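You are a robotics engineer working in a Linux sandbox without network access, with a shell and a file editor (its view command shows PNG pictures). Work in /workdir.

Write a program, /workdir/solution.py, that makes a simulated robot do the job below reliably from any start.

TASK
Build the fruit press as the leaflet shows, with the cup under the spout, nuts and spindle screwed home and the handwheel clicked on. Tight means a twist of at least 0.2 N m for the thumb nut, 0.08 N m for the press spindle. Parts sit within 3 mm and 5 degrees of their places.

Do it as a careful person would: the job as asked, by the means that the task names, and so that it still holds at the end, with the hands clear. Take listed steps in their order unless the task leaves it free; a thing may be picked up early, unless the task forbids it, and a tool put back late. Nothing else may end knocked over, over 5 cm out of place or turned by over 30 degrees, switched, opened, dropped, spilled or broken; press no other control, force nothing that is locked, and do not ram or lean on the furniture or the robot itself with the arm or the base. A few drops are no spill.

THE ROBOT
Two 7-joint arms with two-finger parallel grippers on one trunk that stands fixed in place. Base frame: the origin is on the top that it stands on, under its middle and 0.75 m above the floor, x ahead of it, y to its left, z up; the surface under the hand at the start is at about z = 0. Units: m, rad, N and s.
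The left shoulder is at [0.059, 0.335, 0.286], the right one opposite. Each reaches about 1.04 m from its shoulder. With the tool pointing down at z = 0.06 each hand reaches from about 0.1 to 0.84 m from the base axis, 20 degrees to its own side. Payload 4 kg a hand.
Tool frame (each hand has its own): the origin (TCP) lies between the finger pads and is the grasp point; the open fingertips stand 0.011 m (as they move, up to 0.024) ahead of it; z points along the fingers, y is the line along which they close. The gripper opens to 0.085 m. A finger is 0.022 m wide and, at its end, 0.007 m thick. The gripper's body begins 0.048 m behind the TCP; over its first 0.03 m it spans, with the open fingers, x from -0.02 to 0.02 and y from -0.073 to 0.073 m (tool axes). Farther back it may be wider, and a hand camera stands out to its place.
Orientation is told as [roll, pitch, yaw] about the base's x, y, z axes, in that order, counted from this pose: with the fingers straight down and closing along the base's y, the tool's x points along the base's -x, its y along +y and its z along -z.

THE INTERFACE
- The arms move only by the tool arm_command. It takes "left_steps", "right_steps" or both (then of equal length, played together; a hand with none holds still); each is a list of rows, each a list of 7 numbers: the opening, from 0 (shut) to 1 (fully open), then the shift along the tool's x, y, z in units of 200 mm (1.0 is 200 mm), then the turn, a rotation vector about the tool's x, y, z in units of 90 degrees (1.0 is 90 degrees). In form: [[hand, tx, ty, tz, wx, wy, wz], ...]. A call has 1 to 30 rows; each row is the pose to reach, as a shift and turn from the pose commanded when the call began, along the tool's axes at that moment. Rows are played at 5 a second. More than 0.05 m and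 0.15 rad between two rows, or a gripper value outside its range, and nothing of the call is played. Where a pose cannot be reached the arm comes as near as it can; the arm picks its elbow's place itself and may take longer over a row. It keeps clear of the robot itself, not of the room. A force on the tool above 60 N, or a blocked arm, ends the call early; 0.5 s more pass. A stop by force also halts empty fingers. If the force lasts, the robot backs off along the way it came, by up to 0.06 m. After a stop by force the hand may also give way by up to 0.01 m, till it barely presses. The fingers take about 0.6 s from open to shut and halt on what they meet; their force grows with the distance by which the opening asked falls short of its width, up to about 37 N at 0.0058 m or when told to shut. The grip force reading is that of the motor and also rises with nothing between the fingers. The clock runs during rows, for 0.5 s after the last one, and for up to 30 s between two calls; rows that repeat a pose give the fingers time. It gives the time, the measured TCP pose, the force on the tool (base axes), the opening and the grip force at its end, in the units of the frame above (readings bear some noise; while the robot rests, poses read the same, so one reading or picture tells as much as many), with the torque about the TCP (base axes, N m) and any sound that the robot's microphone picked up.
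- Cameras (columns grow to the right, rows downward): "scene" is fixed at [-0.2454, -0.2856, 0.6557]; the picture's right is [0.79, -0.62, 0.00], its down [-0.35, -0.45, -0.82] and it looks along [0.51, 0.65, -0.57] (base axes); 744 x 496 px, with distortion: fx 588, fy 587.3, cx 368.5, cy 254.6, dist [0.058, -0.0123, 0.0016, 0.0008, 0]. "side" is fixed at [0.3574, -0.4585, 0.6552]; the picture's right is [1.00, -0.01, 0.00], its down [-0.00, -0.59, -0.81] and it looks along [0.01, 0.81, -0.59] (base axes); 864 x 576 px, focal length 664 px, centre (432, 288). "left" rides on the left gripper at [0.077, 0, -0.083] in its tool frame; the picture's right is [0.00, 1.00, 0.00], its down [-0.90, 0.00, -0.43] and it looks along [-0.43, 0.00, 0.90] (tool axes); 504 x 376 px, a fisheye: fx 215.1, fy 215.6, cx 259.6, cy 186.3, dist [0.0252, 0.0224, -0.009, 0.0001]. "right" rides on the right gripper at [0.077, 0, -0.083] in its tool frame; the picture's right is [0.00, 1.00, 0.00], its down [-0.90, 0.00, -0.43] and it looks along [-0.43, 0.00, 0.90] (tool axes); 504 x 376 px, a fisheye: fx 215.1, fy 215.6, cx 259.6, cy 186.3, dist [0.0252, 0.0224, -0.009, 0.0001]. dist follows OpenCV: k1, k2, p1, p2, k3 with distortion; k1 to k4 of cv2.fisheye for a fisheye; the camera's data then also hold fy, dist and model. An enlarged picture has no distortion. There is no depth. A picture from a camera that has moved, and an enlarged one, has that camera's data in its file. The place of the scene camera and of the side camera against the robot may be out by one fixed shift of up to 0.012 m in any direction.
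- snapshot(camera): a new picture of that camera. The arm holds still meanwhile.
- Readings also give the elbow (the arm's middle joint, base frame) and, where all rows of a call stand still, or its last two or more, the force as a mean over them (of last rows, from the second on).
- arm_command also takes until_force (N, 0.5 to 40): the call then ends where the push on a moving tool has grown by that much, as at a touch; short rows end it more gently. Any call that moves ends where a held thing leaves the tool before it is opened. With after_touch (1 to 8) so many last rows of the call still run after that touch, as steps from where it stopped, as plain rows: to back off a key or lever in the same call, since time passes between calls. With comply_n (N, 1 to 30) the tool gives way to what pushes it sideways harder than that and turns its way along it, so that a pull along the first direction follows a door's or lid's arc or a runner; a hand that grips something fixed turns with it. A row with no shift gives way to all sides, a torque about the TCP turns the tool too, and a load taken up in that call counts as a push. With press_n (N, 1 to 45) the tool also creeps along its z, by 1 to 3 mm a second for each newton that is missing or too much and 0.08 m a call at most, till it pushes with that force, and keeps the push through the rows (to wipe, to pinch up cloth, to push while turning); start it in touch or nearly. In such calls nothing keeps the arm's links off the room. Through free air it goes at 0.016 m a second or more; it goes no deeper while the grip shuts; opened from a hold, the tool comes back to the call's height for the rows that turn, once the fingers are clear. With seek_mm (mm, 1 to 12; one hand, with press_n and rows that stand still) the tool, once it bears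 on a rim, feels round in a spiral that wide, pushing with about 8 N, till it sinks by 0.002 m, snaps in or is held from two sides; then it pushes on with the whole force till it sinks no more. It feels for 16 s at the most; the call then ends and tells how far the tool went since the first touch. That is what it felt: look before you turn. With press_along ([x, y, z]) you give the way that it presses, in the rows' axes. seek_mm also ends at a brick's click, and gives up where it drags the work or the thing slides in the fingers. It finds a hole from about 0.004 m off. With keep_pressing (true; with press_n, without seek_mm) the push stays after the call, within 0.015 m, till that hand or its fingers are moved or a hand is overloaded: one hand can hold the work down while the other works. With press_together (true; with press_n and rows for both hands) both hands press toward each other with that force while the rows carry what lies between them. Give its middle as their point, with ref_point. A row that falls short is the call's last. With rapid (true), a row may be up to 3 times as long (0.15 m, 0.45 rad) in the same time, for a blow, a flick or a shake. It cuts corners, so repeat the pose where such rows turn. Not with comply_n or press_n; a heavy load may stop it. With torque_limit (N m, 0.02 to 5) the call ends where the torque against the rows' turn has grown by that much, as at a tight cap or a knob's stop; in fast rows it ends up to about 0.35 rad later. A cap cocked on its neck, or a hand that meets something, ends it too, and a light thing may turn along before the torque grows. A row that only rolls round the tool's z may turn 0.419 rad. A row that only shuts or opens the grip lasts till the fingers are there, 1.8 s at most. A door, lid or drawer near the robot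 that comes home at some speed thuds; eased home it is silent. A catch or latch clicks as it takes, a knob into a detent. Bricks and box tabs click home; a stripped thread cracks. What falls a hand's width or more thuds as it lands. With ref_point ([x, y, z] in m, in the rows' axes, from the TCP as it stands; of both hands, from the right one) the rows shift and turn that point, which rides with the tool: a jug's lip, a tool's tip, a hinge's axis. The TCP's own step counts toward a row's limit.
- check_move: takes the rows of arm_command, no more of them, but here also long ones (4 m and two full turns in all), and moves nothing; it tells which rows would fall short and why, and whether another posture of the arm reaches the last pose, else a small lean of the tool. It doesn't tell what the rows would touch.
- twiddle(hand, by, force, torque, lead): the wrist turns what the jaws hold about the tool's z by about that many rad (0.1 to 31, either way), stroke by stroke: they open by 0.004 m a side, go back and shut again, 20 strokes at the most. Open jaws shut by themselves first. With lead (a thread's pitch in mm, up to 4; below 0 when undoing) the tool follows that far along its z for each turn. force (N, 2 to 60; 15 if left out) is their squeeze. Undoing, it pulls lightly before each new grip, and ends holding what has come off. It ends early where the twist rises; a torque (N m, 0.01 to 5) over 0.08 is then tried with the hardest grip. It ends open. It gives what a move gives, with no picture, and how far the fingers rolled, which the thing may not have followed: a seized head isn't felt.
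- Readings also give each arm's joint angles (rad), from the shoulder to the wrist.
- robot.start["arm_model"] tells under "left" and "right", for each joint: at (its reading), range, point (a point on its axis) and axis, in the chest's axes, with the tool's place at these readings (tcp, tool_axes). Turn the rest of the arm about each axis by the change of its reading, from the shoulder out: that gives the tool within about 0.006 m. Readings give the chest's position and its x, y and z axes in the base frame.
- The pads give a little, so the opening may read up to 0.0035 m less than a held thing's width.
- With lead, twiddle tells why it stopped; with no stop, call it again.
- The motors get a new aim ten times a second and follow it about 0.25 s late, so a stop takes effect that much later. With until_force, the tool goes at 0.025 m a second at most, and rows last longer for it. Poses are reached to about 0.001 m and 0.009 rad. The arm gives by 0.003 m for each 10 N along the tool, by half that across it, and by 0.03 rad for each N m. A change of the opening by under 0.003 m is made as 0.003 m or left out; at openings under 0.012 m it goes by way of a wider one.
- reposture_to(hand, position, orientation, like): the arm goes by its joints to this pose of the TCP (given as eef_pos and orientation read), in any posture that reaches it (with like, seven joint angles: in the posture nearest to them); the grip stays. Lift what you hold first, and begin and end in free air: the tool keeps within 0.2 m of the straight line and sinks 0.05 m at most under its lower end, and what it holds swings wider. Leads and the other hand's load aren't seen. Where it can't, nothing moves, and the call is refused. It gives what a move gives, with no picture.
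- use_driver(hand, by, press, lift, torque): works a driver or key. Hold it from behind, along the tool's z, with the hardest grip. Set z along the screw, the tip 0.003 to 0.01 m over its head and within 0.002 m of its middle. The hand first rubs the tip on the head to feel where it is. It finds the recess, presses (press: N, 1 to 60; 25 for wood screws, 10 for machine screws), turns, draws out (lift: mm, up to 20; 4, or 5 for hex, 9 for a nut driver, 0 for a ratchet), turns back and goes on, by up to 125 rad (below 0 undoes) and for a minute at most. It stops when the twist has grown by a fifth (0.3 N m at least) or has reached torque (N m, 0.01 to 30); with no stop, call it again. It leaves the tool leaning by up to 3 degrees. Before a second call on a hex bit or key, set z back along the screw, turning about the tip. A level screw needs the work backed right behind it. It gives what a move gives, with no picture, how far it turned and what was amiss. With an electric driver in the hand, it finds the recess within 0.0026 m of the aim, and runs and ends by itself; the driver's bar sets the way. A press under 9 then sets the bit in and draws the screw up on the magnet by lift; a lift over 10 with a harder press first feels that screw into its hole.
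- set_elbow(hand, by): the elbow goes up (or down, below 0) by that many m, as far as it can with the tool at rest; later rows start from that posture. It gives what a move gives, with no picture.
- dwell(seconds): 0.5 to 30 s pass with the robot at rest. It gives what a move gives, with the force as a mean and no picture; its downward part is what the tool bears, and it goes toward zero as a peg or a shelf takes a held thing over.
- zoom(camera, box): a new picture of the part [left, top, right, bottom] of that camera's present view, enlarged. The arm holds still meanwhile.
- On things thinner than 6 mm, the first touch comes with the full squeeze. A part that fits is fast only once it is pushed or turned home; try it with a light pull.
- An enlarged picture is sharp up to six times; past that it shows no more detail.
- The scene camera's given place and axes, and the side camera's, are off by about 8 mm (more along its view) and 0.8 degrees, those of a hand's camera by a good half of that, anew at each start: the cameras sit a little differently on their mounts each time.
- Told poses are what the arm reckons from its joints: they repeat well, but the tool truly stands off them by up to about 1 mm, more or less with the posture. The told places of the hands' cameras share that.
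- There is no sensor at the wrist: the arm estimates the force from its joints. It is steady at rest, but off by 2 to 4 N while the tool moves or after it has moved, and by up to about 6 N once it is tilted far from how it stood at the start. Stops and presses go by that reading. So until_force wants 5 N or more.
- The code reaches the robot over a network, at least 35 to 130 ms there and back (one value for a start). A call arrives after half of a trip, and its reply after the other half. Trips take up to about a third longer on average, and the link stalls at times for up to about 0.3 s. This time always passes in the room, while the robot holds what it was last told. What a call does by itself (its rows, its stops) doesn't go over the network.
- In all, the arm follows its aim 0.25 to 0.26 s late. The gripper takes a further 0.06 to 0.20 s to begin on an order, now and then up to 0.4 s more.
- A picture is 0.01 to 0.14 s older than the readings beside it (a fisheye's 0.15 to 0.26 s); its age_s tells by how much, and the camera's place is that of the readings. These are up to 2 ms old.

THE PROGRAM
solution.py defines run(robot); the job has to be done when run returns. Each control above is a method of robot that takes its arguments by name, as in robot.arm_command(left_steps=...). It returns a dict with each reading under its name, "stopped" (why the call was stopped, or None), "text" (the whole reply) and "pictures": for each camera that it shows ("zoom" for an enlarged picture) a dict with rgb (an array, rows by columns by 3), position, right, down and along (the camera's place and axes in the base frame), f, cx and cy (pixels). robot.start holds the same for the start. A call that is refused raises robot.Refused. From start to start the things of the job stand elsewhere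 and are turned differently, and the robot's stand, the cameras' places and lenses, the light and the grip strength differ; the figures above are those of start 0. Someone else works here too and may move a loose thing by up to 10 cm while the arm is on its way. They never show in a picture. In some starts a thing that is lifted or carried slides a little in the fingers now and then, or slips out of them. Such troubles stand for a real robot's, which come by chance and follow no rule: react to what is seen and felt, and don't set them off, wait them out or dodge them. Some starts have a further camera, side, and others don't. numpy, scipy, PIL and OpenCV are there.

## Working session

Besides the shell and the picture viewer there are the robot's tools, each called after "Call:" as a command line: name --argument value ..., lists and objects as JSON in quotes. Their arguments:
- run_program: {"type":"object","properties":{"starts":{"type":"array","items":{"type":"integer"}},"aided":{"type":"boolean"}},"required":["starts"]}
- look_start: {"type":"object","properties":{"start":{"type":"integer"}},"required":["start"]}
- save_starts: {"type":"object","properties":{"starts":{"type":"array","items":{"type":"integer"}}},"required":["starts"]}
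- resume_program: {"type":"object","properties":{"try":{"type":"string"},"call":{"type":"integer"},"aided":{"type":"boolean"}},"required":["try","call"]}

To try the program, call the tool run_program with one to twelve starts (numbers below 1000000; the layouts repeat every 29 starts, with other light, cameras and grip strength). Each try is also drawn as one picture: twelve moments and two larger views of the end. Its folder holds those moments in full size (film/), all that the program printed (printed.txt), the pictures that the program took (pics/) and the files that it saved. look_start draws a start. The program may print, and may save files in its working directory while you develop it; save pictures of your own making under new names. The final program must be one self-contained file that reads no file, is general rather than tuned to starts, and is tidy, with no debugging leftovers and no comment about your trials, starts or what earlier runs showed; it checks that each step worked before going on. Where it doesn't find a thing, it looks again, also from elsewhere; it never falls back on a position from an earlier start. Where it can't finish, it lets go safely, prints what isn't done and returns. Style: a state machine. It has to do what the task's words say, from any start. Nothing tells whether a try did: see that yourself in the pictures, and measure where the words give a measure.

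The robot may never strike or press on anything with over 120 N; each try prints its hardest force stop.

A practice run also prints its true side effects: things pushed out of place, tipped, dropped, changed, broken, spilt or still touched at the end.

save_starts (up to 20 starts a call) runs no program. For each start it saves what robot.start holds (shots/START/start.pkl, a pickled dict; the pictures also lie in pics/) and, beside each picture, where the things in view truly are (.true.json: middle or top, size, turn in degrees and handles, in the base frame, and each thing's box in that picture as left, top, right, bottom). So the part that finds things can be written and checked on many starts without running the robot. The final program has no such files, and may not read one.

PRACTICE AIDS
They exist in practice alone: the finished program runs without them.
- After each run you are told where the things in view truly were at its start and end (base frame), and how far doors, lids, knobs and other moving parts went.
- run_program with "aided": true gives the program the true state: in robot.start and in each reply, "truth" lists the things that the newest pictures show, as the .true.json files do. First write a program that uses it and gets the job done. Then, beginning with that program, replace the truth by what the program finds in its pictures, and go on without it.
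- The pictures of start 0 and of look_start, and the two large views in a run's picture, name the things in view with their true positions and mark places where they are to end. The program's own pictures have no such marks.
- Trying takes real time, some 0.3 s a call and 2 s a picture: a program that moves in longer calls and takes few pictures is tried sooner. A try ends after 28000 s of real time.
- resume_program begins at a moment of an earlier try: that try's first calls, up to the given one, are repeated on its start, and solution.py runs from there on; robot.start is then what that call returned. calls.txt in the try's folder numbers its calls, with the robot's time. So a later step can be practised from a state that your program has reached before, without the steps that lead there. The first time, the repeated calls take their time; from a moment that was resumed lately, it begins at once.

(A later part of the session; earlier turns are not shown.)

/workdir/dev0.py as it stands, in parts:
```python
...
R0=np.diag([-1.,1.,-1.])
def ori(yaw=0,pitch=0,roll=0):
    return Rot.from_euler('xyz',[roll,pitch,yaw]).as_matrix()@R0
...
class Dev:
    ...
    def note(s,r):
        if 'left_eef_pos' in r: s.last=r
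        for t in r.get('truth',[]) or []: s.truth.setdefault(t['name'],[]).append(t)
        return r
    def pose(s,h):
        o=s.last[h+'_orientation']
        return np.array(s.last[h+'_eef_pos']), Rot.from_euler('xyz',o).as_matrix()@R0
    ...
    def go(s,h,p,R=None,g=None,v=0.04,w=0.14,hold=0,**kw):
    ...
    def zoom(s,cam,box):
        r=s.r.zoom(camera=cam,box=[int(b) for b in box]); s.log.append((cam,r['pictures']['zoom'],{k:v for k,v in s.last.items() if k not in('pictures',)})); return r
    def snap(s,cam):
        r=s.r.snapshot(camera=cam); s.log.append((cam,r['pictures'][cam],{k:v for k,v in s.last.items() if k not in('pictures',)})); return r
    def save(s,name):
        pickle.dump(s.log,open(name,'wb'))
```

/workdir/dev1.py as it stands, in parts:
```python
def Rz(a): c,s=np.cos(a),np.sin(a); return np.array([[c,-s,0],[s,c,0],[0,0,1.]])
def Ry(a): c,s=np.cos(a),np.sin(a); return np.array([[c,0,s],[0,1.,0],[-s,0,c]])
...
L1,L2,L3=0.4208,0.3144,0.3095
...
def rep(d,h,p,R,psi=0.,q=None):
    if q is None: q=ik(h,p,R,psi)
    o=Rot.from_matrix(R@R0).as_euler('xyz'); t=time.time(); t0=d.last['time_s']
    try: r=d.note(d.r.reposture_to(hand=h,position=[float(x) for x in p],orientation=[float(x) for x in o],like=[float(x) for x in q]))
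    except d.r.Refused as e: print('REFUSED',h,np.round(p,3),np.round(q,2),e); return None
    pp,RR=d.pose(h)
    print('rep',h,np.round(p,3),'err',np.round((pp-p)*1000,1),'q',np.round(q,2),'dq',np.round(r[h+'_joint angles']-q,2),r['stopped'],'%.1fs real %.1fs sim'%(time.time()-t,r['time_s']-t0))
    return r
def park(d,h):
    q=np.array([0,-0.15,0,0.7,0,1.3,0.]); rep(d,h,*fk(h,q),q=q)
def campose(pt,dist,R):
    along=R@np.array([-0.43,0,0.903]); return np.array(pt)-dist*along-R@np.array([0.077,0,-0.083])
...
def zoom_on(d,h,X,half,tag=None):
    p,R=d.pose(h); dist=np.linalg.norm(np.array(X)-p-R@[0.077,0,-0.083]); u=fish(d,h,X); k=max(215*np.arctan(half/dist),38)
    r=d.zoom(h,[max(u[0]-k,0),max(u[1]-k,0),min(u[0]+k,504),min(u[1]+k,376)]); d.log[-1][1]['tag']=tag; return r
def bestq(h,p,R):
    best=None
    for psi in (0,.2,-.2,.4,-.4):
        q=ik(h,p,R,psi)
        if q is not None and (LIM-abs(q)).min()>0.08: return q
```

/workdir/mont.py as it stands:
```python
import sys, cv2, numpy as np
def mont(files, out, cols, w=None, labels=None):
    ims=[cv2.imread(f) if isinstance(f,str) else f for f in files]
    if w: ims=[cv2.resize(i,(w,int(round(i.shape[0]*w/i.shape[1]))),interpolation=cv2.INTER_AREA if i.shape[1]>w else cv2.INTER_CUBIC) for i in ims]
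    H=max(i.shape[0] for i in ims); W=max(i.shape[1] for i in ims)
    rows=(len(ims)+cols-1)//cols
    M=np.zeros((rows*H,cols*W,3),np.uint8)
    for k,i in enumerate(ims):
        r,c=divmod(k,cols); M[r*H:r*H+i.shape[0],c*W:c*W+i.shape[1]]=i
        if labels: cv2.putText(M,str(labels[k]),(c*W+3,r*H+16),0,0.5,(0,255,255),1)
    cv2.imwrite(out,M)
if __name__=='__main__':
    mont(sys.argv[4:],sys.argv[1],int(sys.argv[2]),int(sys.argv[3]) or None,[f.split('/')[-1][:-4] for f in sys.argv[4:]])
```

View /workdir/tmp/m.png

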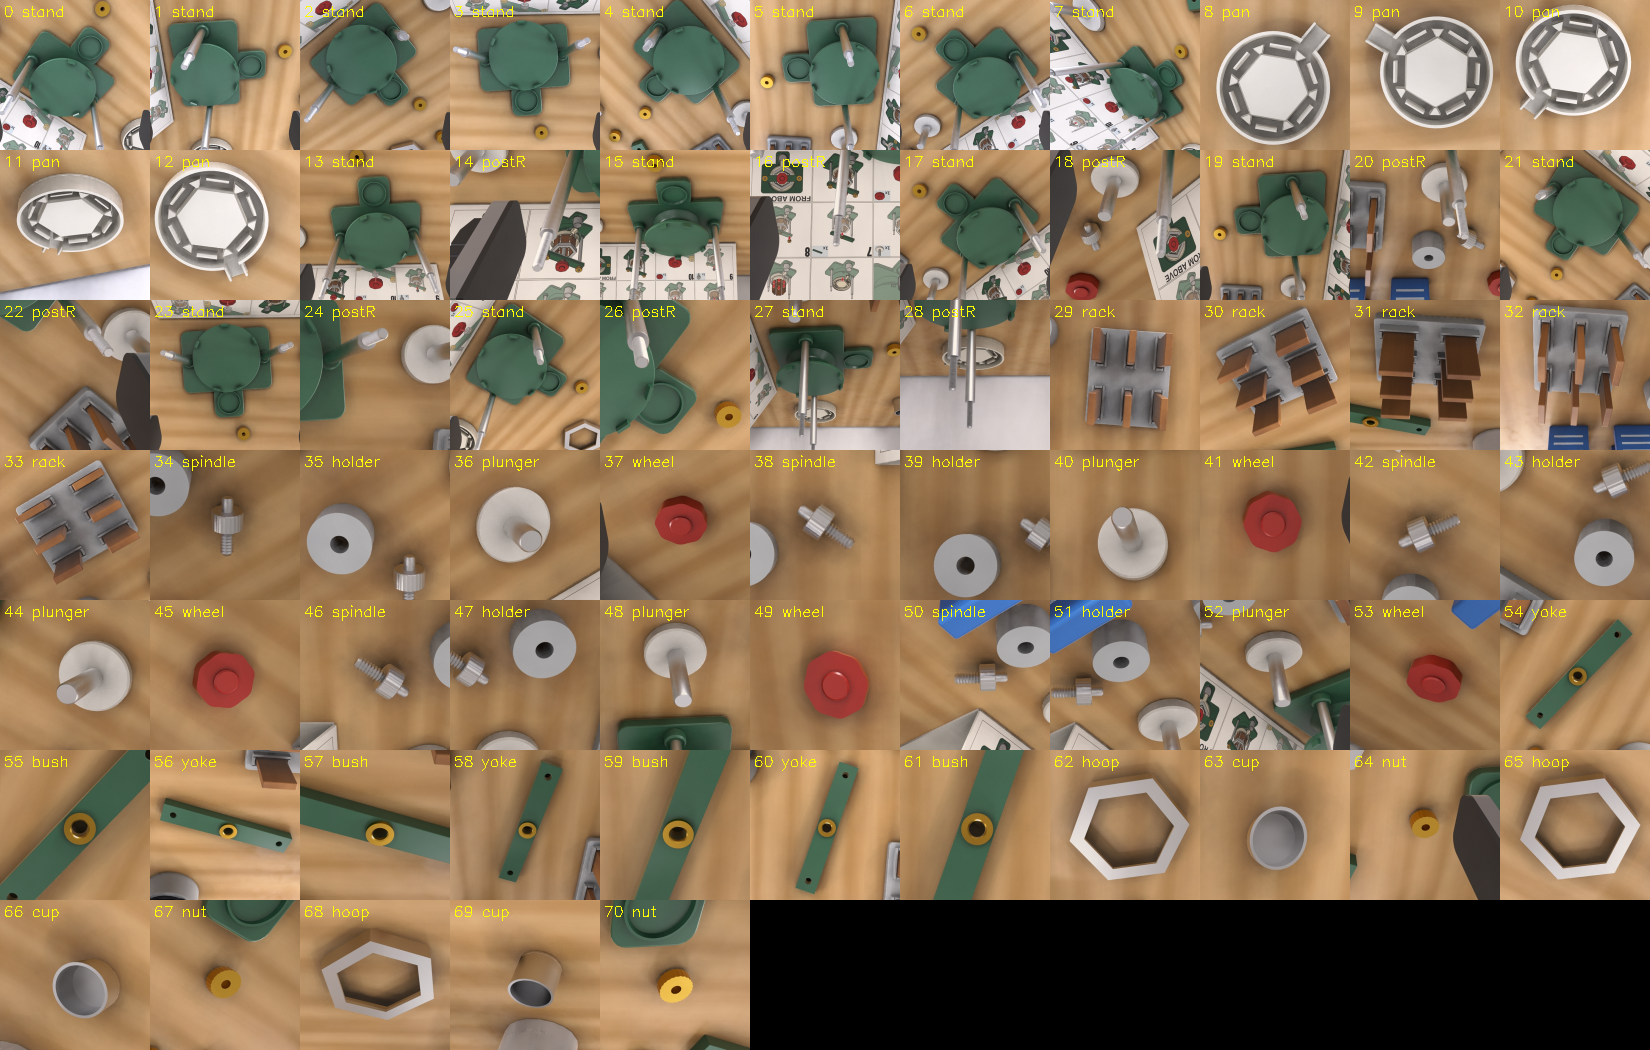

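```bash
cd /workdir
python3 - <<'EOF'
import pickle,cv2,numpy as np
from mont import mont
L=pickle.load(open('runs/007_start5/ex3.pkl','rb'))
ks=[3,15,27,28,11,8]
mont([np.ascontiguousarray(L[k][1]['rgb'][...,::-1]) for k in ks],'tmp/m.png',3,None,ks)
EOF
```

```text
(no output)
```

View /workdir/tmp/m.png

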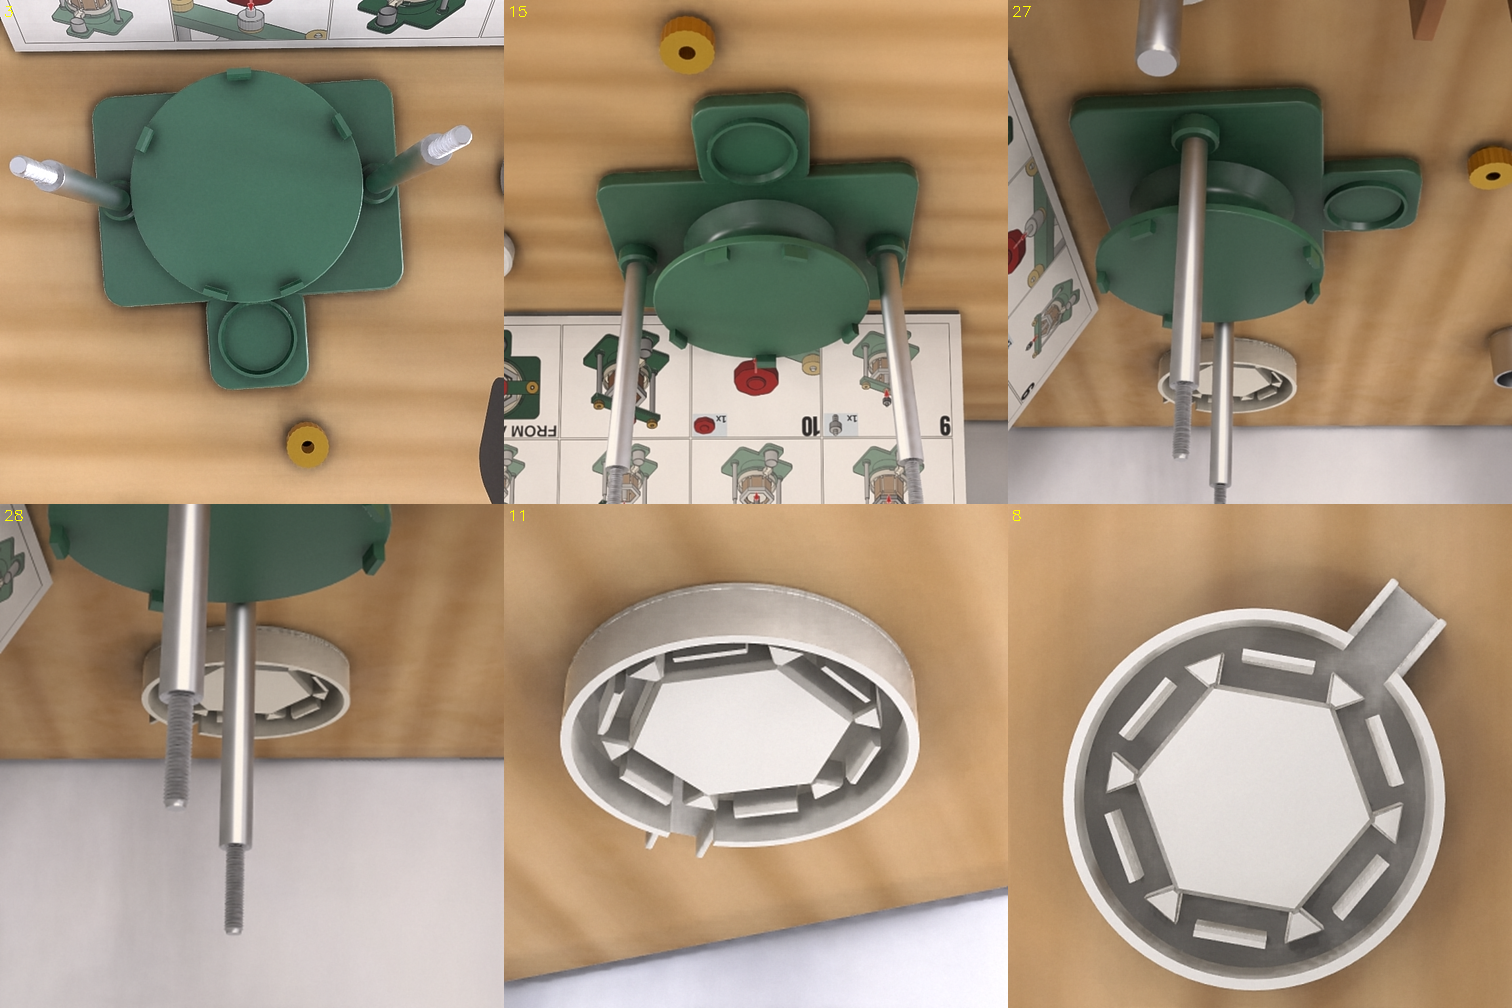

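```bash
mkdir -p /workdir/src /workdir/dev; cd /workdir; cat > dev/vis0.py <<'EOF'
"""dimension-measuring tools (development only)"""
import numpy as np, cv2, pickle, sys
from scipy.spatial.transform import Rotation as Rot
sys.path.insert(0,'/workdir')
from mont import mont
np.set_printoptions(precision=3,suppress=True,linewidth=160)
def frame(p=(0,0,0),R=None):
    T=np.eye(4); T[:3,3]=p
    if R is not None: T[:3,:3]=R
    return T
def twist(x): return frame(x[:3],Rot.from_rotvec(x[3:6]).as_matrix())
def flat(x,y,yaw,z=0): return twist([x,y,z,0,0,yaw])
def apply(T,P): return np.asarray(P)@T[:3,:3].T+T[:3,3]
inv=np.linalg.inv
FIX={'left':np.zeros(6),'right':np.zeros(6)}
class View:
    def __init__(s,hand,pic,rd=None):
        s.hand=hand; s.rgb=pic['rgb']; s.f=pic['f']; s.c=np.array([pic['cx'],pic['cy']]); s.tag=pic.get('tag'); s.rd=rd
        u,_,vt=np.linalg.svd(np.array([pic['right'],pic['down'],pic['along']]).T)
        s.told=frame(pic['position'],u@vt); s.own=np.zeros(6)
        s.img=cv2.GaussianBlur(s.rgb.astype(np.float32),(0,0),0.8)
    def T(s,fix=None): return s.told@twist((FIX[s.hand] if fix is None else fix)+s.own)
    def proj(s,P,T=None):
        c=apply(inv(s.T() if T is None else T),P); return s.c+s.f*c[...,:2]/c[...,2:]
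    def back(s,uv,z):
        T=s.T(); d=T[:3,:3]@np.append((np.array(uv,float)-s.c)/s.f,1); return T[:3,3]+d*(z-T[2,3])/d[2]
class Shape:
    def __init__(s): s.P=[];s.D=[];s.tubes=[];s.solids=[]
    def ring(s,r,z,c=(0,0),a0=0,a1=360,n=40):
        a=np.radians(a0+(a1-a0)*(np.arange(n)+.5)/n)
        s.P.append(np.c_[c[0]+r*np.cos(a),c[1]+r*np.sin(a),np.full(n,z)]); s.D.append(np.c_[-np.sin(a),np.cos(a),0*a]); return s
    def seg(s,a,b,n=8):
        a,b=np.array(a,float),np.array(b,float); t=(np.arange(n)[:,None]+1)/(n+1)
        s.P.append(a+(b-a)*t); s.D.append(np.tile((b-a)/np.linalg.norm(b-a),(n,1))); return s
    def poly(s,pts,z,n=8):
        for a,b in zip(pts,np.roll(pts,-1,0)): s.seg([*a,z],[*b,z],n)
        return s
    def tube(s,r,z0,z1,c=(0,0),n=8): s.tubes.append((r,z0,z1,np.array(c,float),n)); return s
    def prism(s,pts,z0,z1):
        pts=np.array(pts,float); e=np.roll(pts,-1,0)-pts; n=np.c_[e[:,1],-e[:,0]]; n/=np.linalg.norm(n,axis=1)[:,None]
        if (n*(pts-pts.mean(0))).sum()<0: n=-n
        s.solids.append(np.r_[np.c_[n,0*n[:,0],(n*pts).sum(1)],[[0,0,1,z1],[0,0,-1,-z0]]]); return s
    def cyl(s,r,z0,z1,c=(0,0)): return s.prism(ngon(24,r)+c,z0,z1)
    def points(s,eye):
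        P,D=list(s.P),list(s.D)
        for r,z0,z1,c,n in s.tubes:
            e=eye[:2]-c; a=np.arctan2(e[1],e[0]); b=np.arccos(min(r/np.linalg.norm(e),1))
            for t in (a-b,a+b):
                P.append(np.c_[np.tile(c+r*np.array([np.cos(t),np.sin(t)]),(n,1)),z0+(z1-z0)*(np.arange(n)+1)/(n+1)]); D.append(np.tile([0,0,1.],(n,1)))
        return np.concatenate(P),np.concatenate(D)
    def hidden(s,P,eye,shrink=0.5):
        out=np.zeros(len(P),bool)
        for H in s.solids:
            a=P@H[:,:3].T-H[:,3]+shrink; b=(eye-P)@H[:,:3].T; t=-a/np.where(abs(b)<1e-9,1e-9,b)
            out|=np.where(b<0,t,0).max(1).clip(0)<np.where(b>=0,t,1).min(1)
        return out
def ngon(n,r,a0=0): a=np.radians(a0)+2*np.pi*np.arange(n)/n; return r*np.c_[np.cos(a),np.sin(a)]
def hexa(ap,a0=0): return ngon(6,ap/np.cos(np.pi/6),a0)
def rect(x0,x1,y0,y1): return np.array([[x0,y0],[x1,y0],[x1,y1],[x0,y1]],float)
def rot2(pts,a): a=np.radians(a); return np.array(pts)@np.array([[np.cos(a),np.sin(a)],[-np.sin(a),np.cos(a)]])
def search(v,uv,nrm,reach):
    k=np.arange(-reach-1,reach+1.01,0.5); tan=nrm[:,::-1]*[1,-1]; prof=0
    for o in (-1.5,0,1.5):
        g=(uv+o*tan)[:,None]+k[None,:,None]*nrm[:,None]; prof=prof+cv2.remap(v.img,g.astype(np.float32),None,cv2.INTER_CUBIC,borderMode=cv2.BORDER_REPLICATE)/3
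    G=np.linalg.norm(prof[:,2:]-prof[:,:-2],axis=2); k=k[1:-1]
    pk=(G[:,1:-1]>=G[:,2:])&(G[:,1:-1]>G[:,:-2]); sc=np.where(pk,G[:,1:-1]*np.exp(-0.5*(k[1:-1]/(0.8*reach))**2),0); j=sc.argmax(1)+1; i=np.arange(len(uv))
    a,b,c=G[i,j-1],G[i,j],G[i,j+1]
    return k[j]+0.25*(a-c)/np.minimum(a-2*b+c,-1e-6),np.where(sc.max(1)>0,b,0)
def dimfit(views,build,x,free,reaches=(12,8,5,3,2,2,2),cams=(),own=None,show=True,minG=3):
    """build(x)->(Shape in mm, T); x dict"""
    x=dict(x)
    for reach in reaches:
        S,T=build(x); obs=[]
        for v in views:
            eye=apply(inv(T),v.T()[:3,3])*1000; P,D=S.points(eye)
            uv=v.proj(apply(T,P/1000)); d=v.proj(apply(T,(P+0.1*D)/1000))-uv; d/=np.linalg.norm(d,axis=1)[:,None]+1e-12; nrm=d[:,::-1]*[1,-1]
            ok=~S.hidden(P,eye)&(uv>3).all(1)&(uv<np.array(v.rgb.shape[1::-1])-4).all(1)
            o,g=search(v,uv,nrm,reach); ok&=g>minG
            obs.append((v,eye,ok,uv+o[:,None]*nrm,nrm,np.minimum(g/15,1)))
        def res(z):
            y=dict(x); y.update(zip(free,z)); S,T=build(y); fx={h:z[len(free)+6*i:][:6]/1000 for i,h in enumerate(cams)}; out=[]
            for v,eye,ok,t,nrm,w in obs: out.append((((v.proj(apply(T,S.points(eye)[0]/1000),v.T(fx.get(v.hand)))-t)*nrm).sum(1))[ok])
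            return np.concatenate(out)
        z=np.r_[[x[k] for k in free],*[FIX[h]*1000 for h in cams]]; w0=np.concatenate([o[5][o[2]] for o in obs])
        r=res(z); J=np.array([(res(z+1e-3*e)-r)/1e-3 for e in np.eye(len(z))]).T; dz=0*z
        for it in range(8):
            w=w0/(1+((r+J@dz)/(reach*0.25))**2); H=J.T@(J*w[:,None])+1e-3*np.eye(len(z)); dz=-np.linalg.solve(H,J.T@(w*r))
        z=z+dz; x.update(zip(free,z)); r=r+J@dz
        for i,h in enumerate(cams): FIX[h]=z[len(free)+6*i:][:6]/1000
        if own is not None and reach<=5:   # let each view shift a little
            S,T=build(x)
            for v,eye,ok,t,nrm,w in obs:
                P=apply(T,S.points(eye)[0]/1000)
                def rr(o): v.own=np.r_[o/1000,0,0,0]; return ((v.proj(P)-t)*nrm).sum(1)[ok]
                o=v.own[:3]*1000; r0=rr(o); Jo=np.array([(rr(o+1e-3*e)-r0)/1e-3 for e in np.eye(3)]).T; ww=w[ok]/(1+(r0/(reach*.25))**2)
                rr(o-np.linalg.solve(Jo.T@(Jo*ww[:,None])+np.eye(3)*own,Jo.T@(ww*r0)+own*o))
    if show: print({k:round(float(x[k]),2) for k in free},'med %.2f px'%np.median(abs(r)),len(r),{h:FIX[h]*1000 for h in cams})
    return x
def draw(v,build,x,scale=1,crop=None):
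    S,T=build(x); eye=apply(inv(T),v.T()[:3,3])*1000; P,D=S.points(eye); uv=v.proj(apply(T,P/1000))[~S.hidden(P,eye)]
    im=cv2.resize(np.ascontiguousarray(v.rgb[...,::-1]),None,fx=scale,fy=scale,interpolation=cv2.INTER_CUBIC)
    for u in uv: cv2.circle(im,tuple(int(a) for a in np.round(((u+.5)*scale-.5)*16)),12,(255,0,255),-1,cv2.LINE_AA,4)
    return im
def ortho(v,T,z,half,ppm=5,c=(0,0),grid=10):
    g=np.arange(-half*ppm,half*ppm+1)/ppm; X,Y=np.meshgrid(g+c[0],-g+c[1]); P=apply(T,np.stack([X,Y,0*X+z],-1)/1000)
    im=cv2.remap(np.ascontiguousarray(v.rgb[...,::-1]),v.proj(P).astype(np.float32),None,cv2.INTER_CUBIC)
    for a in range(-int(half//grid)*grid,int(half)+1,grid):
        for b in range(-int(half//grid)*grid,int(half)+1,grid): cv2.circle(im,(int((a+half)*ppm),int((b+half)*ppm)),1,(0,0,255) if a*b==0 else (255,255,0),-1)
    return im
def load(f): return [View(*e) for e in pickle.load(open(f,'rb'))]
EOF
cat > dev/m1.py <<'EOF'
from vis0 import *
V=load('/workdir/runs/007_start5/ex3.pkl')
def stand(x):
    S=Shape(); a,b,t,w=x['a'],x['b'],x['t'],x['w']
    # local x towards the cup seat
    for z in (x['h'],):
        S.seg([-b,-a+12,z],[-b,a-12,z],20)
        for s in (1,-1):
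            S.seg([-b+12,s*a,z],[b-12,s*a,z],14).seg([b,s*(a-12),z],[b,s*(w+3),z],6).seg([b+3,s*w,z],[t-12,s*w,z],6)
            S.tube(x['pr'],60,x['pz'],(0,s*x['py']),12).tube(x['sr'],x['pz']+2,199,(0,s*x['py']),5).cyl(x['pr'],0,x['pz'],(0,s*x['py'])).ring(x['pr'],x['pz'],(0,s*x['py']),n=10).cyl(x['sr'],0,200,(0,s*x['py']))
        S.seg([t,-w+12,z],[t,w-12,z],6)
    S.ring(x['R'],x['H'],n=90).cyl(x['R'],x['H']-5,x['H']).prism(rect(-b,b,-a,a),0,x['h'])
    S.ring(x['cr'],x['cz'],(x['cx'],0),n=30)
    return S,flat(x['x']/1000,x['y']/1000,np.radians(x['yaw']))
x=dict(x=408+29*0.0,y=72,yaw=183,a=100,b=70,t=130,w=33,h=10,R=68,H=52,pr=7,py=84,pz=170,sr=4,cr=23,cz=16,cx=95)
if __name__=='__main__':
    T=flat(.407,.072,np.radians(183))
    for k,uv,z in ((3,(247,186),.052),(3,(256,338),.016),(3,(20,167),.2),(3,(460,134),.2),(3,(362,186),.052),(3,(93,105),.01),(3,(405,280),.01),(3,(260,389),.01)): print(apply(inv(T),V[k].back(uv,z))*1000)
EOF
cd dev; python3 m1.py
```

```text
[-34.898  -1.517  52.   ]
[63.693 -1.689 16.   ]
[-32.459 -87.445 200.   ]
[-35.225  82.66  200.   ]
[-30.773  69.052  52.   ]
[-100.162 -103.141   10.   ]
[ 30.947 101.747  10.   ]
[99.382 -1.033 10.   ]
```

```bash
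cd /workdir/dev; cat > m2.py <<'EOF'
from m1 import *
x.update(x=442,y=74,b=65,t=135,cx=98,py=85,R=69)
SV=[v for v in V if v.tag in('stand',)]
x=dimfit(SV,stand,x,['x','y','yaw'],reaches=(20,14,10),cams=('left','right'))
x=dimfit(SV,stand,x,list(x),reaches=(8,6,4,3,3,2,2),cams=('left','right'))
SV=[v for v in V if v.tag in('stand','postR')]
x=dimfit(SV,stand,x,list(x),reaches=(4,3,3,2,2,2),cams=('left','right'),own=20)
for v in SV: print(v.hand,v.own[:3]*1000,end='; ')
pickle.dump((FIX,x),open('fix5.pkl','wb'))
mont([draw(V[k],stand,x) for k in (3,7,15,27,28,19)],'../tmp/m.png',3)
EOF
python3 m2.py
```

```text
{'x': 438.31, 'y': 72.73, 'yaw': 182.62} med 2.19 px 4015 {'left': array([  3.778,  -3.369,  10.68 , -10.571,  -3.188,  10.721]), 'right': array([ 0.521, -1.708,  1.583,  4.871, -7.021, 15.927])}
{'x': 438.3, 'y': 72.89, 'yaw': 183.05, 'a': 100.51, 'b': 70.56, 't': 130.68, 'w': 33.45, 'h': 9.74, 'R': 69.54, 'H': 57.45, 'pr': 6.99, 'py': 83.19, 'pz': 170.33, 'sr': 4.08, 'cr': 25.07, 'cz': 14.04, 'cx': 96.45} med 0.60 px 3705 {'left': array([ 3.627,  0.528,  7.305, -3.64 , -2.61 ,  5.266]), 'right': array([-1.055, -1.222, -1.777,  4.078, -2.989,  5.443])}
{'x': 437.71, 'y': 72.9, 'yaw': 183.08, 'a': 100.57, 'b': 70.45, 't': 130.13, 'w': 33.41, 'h': 10.76, 'R': 69.42, 'H': 58.38, 'pr': 6.97, 'py': 83.12, 'pz': 169.43, 'sr': 4.05, 'cr': 25.09, 'cz': 15.03, 'cx': 95.85} med 0.46 px 4293 {'left': array([ 3.846,  1.144,  6.963, -3.211, -3.273,  5.737]), 'right': array([-2.517, -2.057, -0.488,  1.292,  0.216,  6.104])}
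left [ 0.203 -0.056 -0.053]; left [ 0.503 -0.207  0.179]; left [ 0.56   0.185 -0.091]; left [ 0.001  0.172 -0.147]; left [-0.536  0.111 -0.025]; left [-0.773 -0.088  0.179]; left [ 0.114 -0.649 -0.092]; left [-0.077  0.196 -0.073]; right [-0.071  0.705 -0.043]; right [-0.074  0.118 -0.029]; right [-0.257 -0.07  -0.037]; right [-0.25  -0.182 -0.01 ]; right [0.159 0.595 0.106]; right [ 0.088 -0.053  0.031]; right [0.513 0.504 0.062]; right [ 0.163  0.03  -0.033]; right [ 0.496 -0.072  0.129]; right [ 0.193 -0.199 -0.005]; right [-0.122 -0.191 -0.034]; right [-0.137 -0.133 -0.032]; right [-0.844  0.02   0.001]; right [-0.228 -0.273  0.034]; right [ 0.063 -0.136  0.009]; right [0.053 0.036 0.009]; 
```

View /workdir/tmp/m.png

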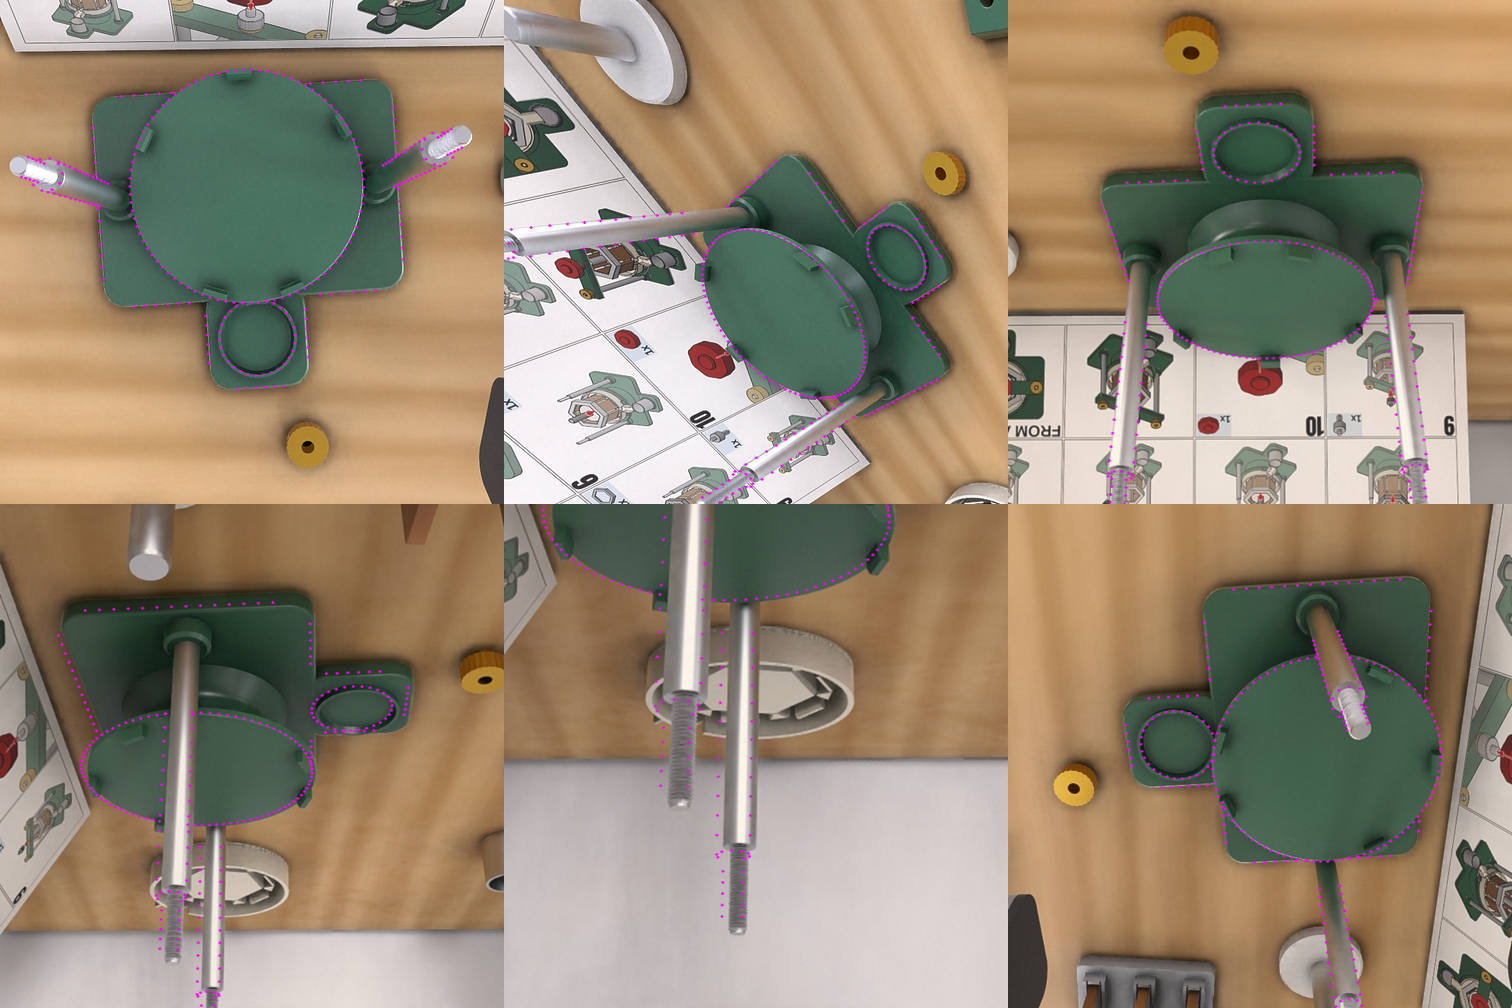

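```bash
cd /workdir/dev; cat > m2.py <<'EOF'
from vis0 import *
V=load('/workdir/runs/007_start5/ex3.pkl')
def stand(x):
    S=Shape(); a,b,t,w=x['a'],x['b'],x['t'],x['w']
    for z in (x['h'],x['h0']):
        S.seg([-b,-a+12,z],[-b,a-12,z],20)
        for s in (1,-1):
            S.seg([-b+12,s*a,z],[b-12,s*a,z],14).seg([b,s*(a-12),z],[b,s*(w+3),z],6).seg([b+3,s*w,z],[t-12,s*w,z],6)
        S.seg([t,-w+12,z],[t,w-12,z],6)
    for s in (1,-1):
        c=(0,s*x['py'])
        S.tube(x['pr'],60,x['pz'],c,12).tube(x['sr'],x['pz']+2,199,c,5).cyl(x['pr'],0,x['pz'],c).ring(x['pr'],x['pz'],c,n=10).cyl(x['sr'],0,200,c).ring(x['tr'],x['tz'],c,n=10)
    S.ring(x['R'],x['H'],n=90).ring(x['R'],x['H0'],n=90).cyl(x['R'],x['H0'],x['H']).prism(rect(-b,b,-a,a),0,x['h']).prism(rect(0,t,-w,w),0,x['h'])
    S.ring(x['cr'],x['cz'],(x['cx'],0),n=30).ring(x['ci'],x['cz'],(x['cx'],0),n=30)
    return S,flat(x['x']/1000,x['y']/1000,np.radians(x['yaw']))
if __name__=='__main__':
    x=dict(x=437,y=73.5,yaw=183,a=100,b=70,t=130,w=33,h=10,h0=0.5,R=69,H=58,H0=54,pr=7,py=83,pz=170,sr=4,cr=25,ci=22,cz=15,cx=96,tr=3,tz=201)
    SV=[v for v in V if v.tag in('stand','postR')]
    x=dimfit(SV,stand,x,['x','y','yaw'],reaches=(24,20,16,14,10,8,8,6,6),cams=('left','right'))
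    x=dimfit(SV,stand,x,[k for k in x if k not in('h0',)],reaches=(6,4,4,3,3,2,2),cams=('left','right'))
    x=dimfit(SV,stand,x,[k for k in x if k not in('h0',)],reaches=(4,4,3,3,2,2,2),cams=('left','right'),own=20)
    for v in SV: print(v.hand[0],v.own[:3]*1000,end='; ')
    pickle.dump((FIX,x),open('fix5.pkl','wb'))
    mont([draw(V[k],stand,x) for k in (15,27,28)],'../tmp/m.png',3)
EOF
python3 m2.py
```

```text
{'x': 437.26, 'y': 72.67, 'yaw': 182.57} med 1.34 px 6628 {'left': array([ 5.66 ,  1.448,  9.298, -1.874, -8.102,  7.742]), 'right': array([-1.094, -0.553,  0.768,  4.495, -4.203, 12.631])}
{'x': 437.04, 'y': 72.65, 'yaw': 182.58, 'a': 100.54, 'b': 70.69, 't': 129.28, 'w': 32.97, 'h': 11.42, 'R': 69.41, 'H': 59.7, 'H0': 59.64, 'pr': 6.96, 'py': 83.42, 'pz': 167.05, 'sr': 3.95, 'cr': 25.09, 'ci': 25.09, 'cz': 16.48, 'cx': 95.82, 'tr': 3.27, 'tz': 201.95} med 0.66 px 6848 {'left': array([ 5.381,  0.4  ,  6.31 , -5.703, -6.447,  4.218]), 'right': array([-1.347, -1.294, -1.782,  1.559, -3.419, 14.292])}
{'x': 437.14, 'y': 72.83, 'yaw': 182.99, 'a': 100.51, 'b': 70.49, 't': 130.31, 'w': 32.99, 'h': 12.65, 'R': 69.53, 'H': 59.66, 'H0': 59.66, 'pr': 6.96, 'py': 83.39, 'pz': 167.32, 'sr': 3.99, 'cr': 25.08, 'ci': 25.08, 'cz': 16.9, 'cx': 95.7, 'tr': 3.13, 'tz': 202.36} med 0.50 px 7246 {'left': array([ 4.178,  1.148,  5.376, -4.569, -4.021,  6.469]), 'right': array([-1.922, -0.799, -2.339,  2.413, -2.251,  8.752])}
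l [ 0.513 -0.343 -0.007]; l [ 1.081 -0.262  0.174]; l [ 0.886  0.382 -0.096]; l [ 0.009  0.396 -0.36 ]; l [-1.049  0.397  0.102]; l [-1.348 -0.242  0.329]; l [-0.252 -1.076 -0.084]; l [-0.274  0.515 -0.234]; r [-0.116  0.754 -0.017]; r [0.085 0.04  0.01 ]; r [0.091 0.135 0.104]; r [ 0.166 -0.153 -0.   ]; r [0.395 0.801 0.132]; r [-0.062  0.013  0.   ]; r [0.545 0.593 0.11 ]; r [ 0.034  0.254 -0.111]; r [ 0.49  -0.275  0.064]; r [ 0.249 -0.223 -0.022]; r [ 0.093 -0.372 -0.012]; r [ 0.143 -0.35  -0.085]; r [-0.09   0.171  0.194]; r [-0.219 -0.088  0.004]; r [-0.899 -0.415 -0.127]; r [-0.756 -0.109 -0.088]; 
```

View /workdir/tmp/m.png

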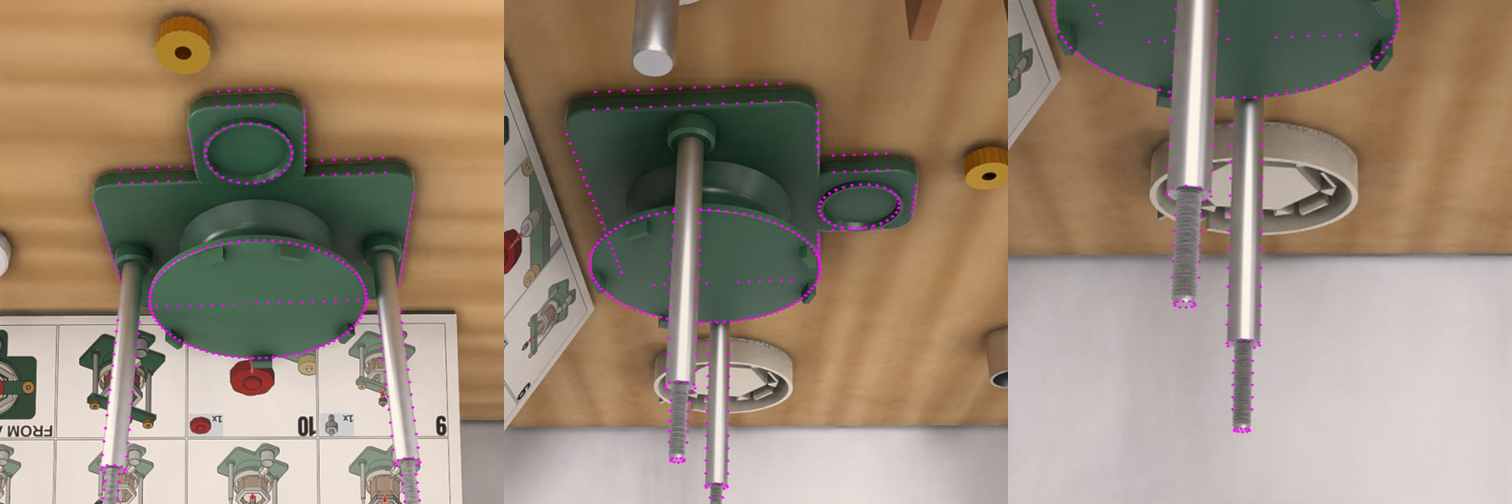

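```bash
cd /workdir; cat > ex4.py <<'EOF'
def run(robot):
    d=Dev(robot)
    def look(h,tag,pt,half,views,zmin=0.36):
        for yaw,pitch,roll,dist in views:
            R=Rz(yaw)@Ry(pitch)@Rot.from_euler('x',roll).as_matrix()@R0; p=campose(pt,dist,R)
            while p[2]<zmin: dist+=0.01; p=campose(pt,dist,R)
            q=bestq(h,p,R)
            if q is None or (p-L3*R[:,2])[0]>0.62 or (p-L3*R[:,2])[1]>0.40 or p[0]>0.6: print('skip',tag,yaw,pitch); continue
            if rep(d,h,p,R,q=q) is None: continue
            d.note(robot.dwell(seconds=0.5))
            zoom_on(d,h,pt,half,tag)
    S=np.array([0.56,0.06,0.09])
    V=[(0.7,0,0,.38),(0.7,-0.3,0.2,.38),(1.57,0,-0.3,.38),(1.57,0.44,-0.5,.4),(1.57,0.2,-0.1,.5),(2.4,0.6,-0.4,.4),(3.14,0.7,0,.4),(3.14,1.0,0,.4),(-2.4,0.6,0.4,.4),(-1.57,0.44,0.5,.4),(-1.57,0.1,0.3,.45),(-0.7,0,0.2,.38),(-0.5,-0.4,0,0.4),(0,0.2,0,0.4),(0,-0.3,0,0.5)]
    for h,o in (('left','right'),('right','left')):
        park(d,o)
        rep(d,h,[0.38,0.15 if h=='left' else -0.1,0.42],ori(0.7))
        look(h,'leaf',S,0.14,V)
        P=[0.25,0.0,0.27] 
        rep(d,h,P,ori(-1.57 if h=='right' else 1.57))
        for g in (1,0.6,0.3,0.1,0.0):
            d.go(h,*d.pose(h),g=g,hold=5)
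            d.zoom(h,[260-130,186-50,260+130,376]); d.log[-1][1]['tag']='fing'
            if g<0.5: d.zoom(h,[260-60,186,260+60,306]); d.log[-1][1]['tag']='fing'
        d.snap(h)
        d.go(h,*d.pose(h),g=1,hold=5)
    d.save('ex4.pkl')
EOF
cat dev0.py dev1.py ex4.py > solution.py
```

```text
(no output)
```

Call:
run_program --starts '[5]' --aided true

```text
start 5: the program ran to its end; ended at 181 s after 114 calls; force stops 0; side effects: none; picture: runs/008_start5/film.png
truly, at the start (base frame, m): press stand middle [0.407, 0.072, 0.101], turned -87.0 degrees; juice cup middle [0.194, 0.294, 0.02], turned -131.0 degrees; juice pan middle [0.447, 0.364, 0.012], turned 140.0 degrees; oak stave middle [0.262, -0.158, 0.047], turned -95.0 degrees; oak stave middle [0.256, -0.23, 0.047], turned -95.0 degrees; oak stave middle [0.302, -0.162, 0.047], turned -95.0 degrees; oak stave middle [0.296, -0.233, 0.047], turned -95.0 degrees; oak stave middle [0.342, -0.165, 0.047], turned -95.0 degrees; oak stave middle [0.336, -0.237, 0.047], turned -95.0 degrees; basket hoop middle [0.158, 0.15, 0.008], turned -81.0 degrees; press plunger middle [0.447, -0.131, 0.039], turned -91.0 degrees; press yoke middle [0.154, -0.106, 0.01], turned -109.0 degrees; thumb nut middle [0.164, 0.04, 0.008], turned -141.0 degrees; thumb nut middle [0.269, 0.036, 0.008], turned 114.0 degrees; press spindle middle [0.493, -0.244, 0.014], turned -35.0 degrees; handwheel middle [0.56, -0.362, 0.009], turned 116.0 degrees
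truly, at the end (base frame, m): press stand middle [0.407, 0.072, 0.101], turned -87.0 degrees; juice cup middle [0.194, 0.294, 0.02], turned -131.0 degrees; juice pan middle [0.447, 0.364, 0.012], turned 140.0 degrees; oak stave middle [0.262, -0.158, 0.047], turned -95.0 degrees; oak stave middle [0.256, -0.23, 0.047], turned -95.0 degrees; oak stave middle [0.302, -0.162, 0.047], turned -95.0 degrees; oak stave middle [0.296, -0.233, 0.047], turned -95.0 degrees; oak stave middle [0.342, -0.165, 0.047], turned -95.0 degrees; oak stave middle [0.336, -0.237, 0.047], turned -95.0 degrees; basket hoop middle [0.158, 0.15, 0.008], turned -81.0 degrees; press plunger middle [0.447, -0.131, 0.039], turned -91.0 degrees; press yoke middle [0.154, -0.106, 0.01], turned -109.0 degrees; thumb nut middle [0.164, 0.04, 0.008], turned -141.0 degrees; thumb nut middle [0.269, 0.036, 0.008], turned 114.0 degrees; press spindle middle [0.493, -0.244, 0.014], turned -35.0 degrees; handwheel middle [0.56, -0.362, 0.009], turned 116.0 degrees
s real 2.6s sim
rep right [0.453 0.06  0.364] err [-0.1  0.   0.4] q [ 1.11  0.32 -0.    1.52  0.72  1.07 -1.39] dq [-0.03 -0.   -0.03 -0.    0.01  0.01 -0.  ] None 0.7s real 2.7s sim
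rep right [0.351 0.06  0.363] err [-0.2 -0.6 -0.3] q [ 1.49  0.29 -0.    1.81  1.09  1.24 -2.  ] dq [-0.    0.   -0.   -0.   -0.    0.    0.01] None 0.7s real 2.6s sim
rep right [0.435 0.097 0.364] err [ 0.1  0.2 -0.1] q [ 1.17  0.34 -0.    1.5   0.72  1.04 -0.84] dq [-0.03  0.   -0.04 -0.    0.02  0.01 -0.01] None 1.2s real 4.1s sim
rep right [0.422 0.042 0.36 ] err [-0.4 -0.3 -0.2] q [ 0.88  0.08 -0.    1.81  0.22  0.62  0.44] dq [-0.1   0.   -0.11 -0.    0.01  0.   -0.01] None 1.2s real 4.7s sim
rep right [0.464 0.145 0.409] err [ 0.   0.6 -0.7] q [ 0.96  0.6  -0.    0.74  0.19  1.54  0.62] dq [-0.02  0.   -0.04 -0.    0.03  0.   -0.01] None 1.1s real 3.5s sim
rep right [0.452 0.079 0.363] err [-0.  -0.1  0.1] q [ 0.8   0.47 -0.    1.08 -0.01  1.39  1.64] dq [-0.04  0.   -0.07 -0.01  0.04  0.01 -0.03] None 1.1s real 3.8s sim
rep right [0.336 0.183 0.362] err [-0.5  0.3 -0.2] q [ 1.28  0.74 -0.    0.66  0.4   1.81  1.44] dq [-0. -0. -0.  0.  0. -0. -0.] None 0.5s real 2.1s sim
skip leaf 0 0.2
rep right [0.319 0.06  0.401] err [ 0.2 -0.7  0.6] q [ 1.16  0.26 -0.    1.29  0.28  1.47  1.97] dq [-0.03  0.   -0.04 -0.    0.01  0.01 -0.01] None 0.6s real 2.5s sim
rep right [0.25 0.   0.27] err [-0.4 -0.1  0.6] q [ 1.05  0.21 -0.    1.74 -0.    1.19  0.52] dq [-0.01 -0.   -0.01  0.    0.   -0.   -0.  ] None 1.4s real 5.0s sim
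go right [ 2.496e-01 -1.000e-04  2.706e-01] err [ 0.   0.1 -0.1] [0. 0. 0.] F [0.2, -0.2, 0.4] gap 0.0851 None [] 0.7s q [1.037, 0.211, -0.01, 1.742, 0.002, 1.185, 0.524]
go right [ 0.2496 -0.      0.2705] err [ 0.  -0.1  0. ] [0. 0. 0.] F [0.3, -0.1, 0.5] gap 0.0511 None [] 0.5s q [1.037, 0.211, -0.01, 1.742, 0.002, 1.185, 0.524]
go right [ 2.496e-01 -1.000e-04  2.705e-01] err [0. 0. 0.] [0. 0. 0.] F [0.2, -0.2, 0.4] gap 0.0252 None [] 0.4s q [1.037, 0.211, -0.01, 1.742, 0.002, 1.185, 0.524]
go right [ 2.496e-01 -1.000e-04  2.705e-01] err [0.  0.1 0. ] [0. 0. 0.] F [0.4, 0.1, 0.4] gap 0.0084 None [] 0.5s q [1.037, 0.211, -0.01, 1.742, 0.002, 1.185, 0.524]
go right [ 0.2496 -0.      0.2705] err [0. 0. 0.] [0. 0. 0.] F [0.3, 0.1, 0.5] gap 0.0 None [] 0.6s q [1.037, 0.211, -0.01, 1.742, 0.002, 1.185, 0.524]
go right [ 0.2496 -0.      0.2705] err [0. 0. 0.] [0. 0. 0.] F [0.3, -0.3, 0.7] gap 0.0851 None [] 0.6s q [1.037, 0.211, -0.01, 1.742, 0.002, 1.185, 0.524]
```

```bash
cd /workdir; grep -v ' None ' runs/008_start5/printed.txt | cut -c1-250; python3 - <<'EOF'
import pickle,cv2,numpy as np
from mont import mont
L=pickle.load(open('runs/008_start5/ex4.pkl','rb'))
print([(k,c[0],p.get('tag'),r[c+'_finger_gap']) for k,(c,p,r) in enumerate(L) if p.get('tag')!='leaf'])
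F=[k for k,(c,p,r) in enumerate(L) if p.get('tag')=='fing' and c=='right']
mont([(255*(L[k][1]['rgb'][...,::-1]/255.)**.7).astype(np.uint8) for k in (F[0],F[1],F[2],F[3],F[5],F[7])],'tmp/m.png',3,None,F)
EOF
```

```text
skip leaf 0.7 -0.3
skip leaf 0 0.2
skip leaf 1.57 0.2
skip leaf 0 0.2
[(13, 'l', 'fing', 0.0851), (14, 'l', 'fing', 0.0511), (15, 'l', 'fing', 0.0252), (16, 'l', 'fing', 0.0252), (17, 'l', 'fing', 0.0088), (18, 'l', 'fing', 0.0088), (19, 'l', 'fing', 0.0), (20, 'l', 'fing', 0.0), (21, 'l', None, 0.0), (35, 'r', 'fing', 0.0851), (36, 'r', 'fing', 0.0511), (37, 'r', 'fing', 0.0252), (38, 'r', 'fing', 0.0252), (39, 'r', 'fing', 0.0084), (40, 'r', 'fing', 0.0084), (41, 'r', 'fing', 0.0), (42, 'r', 'fing', 0.0), (43, 'r', None, 0.0)]
```

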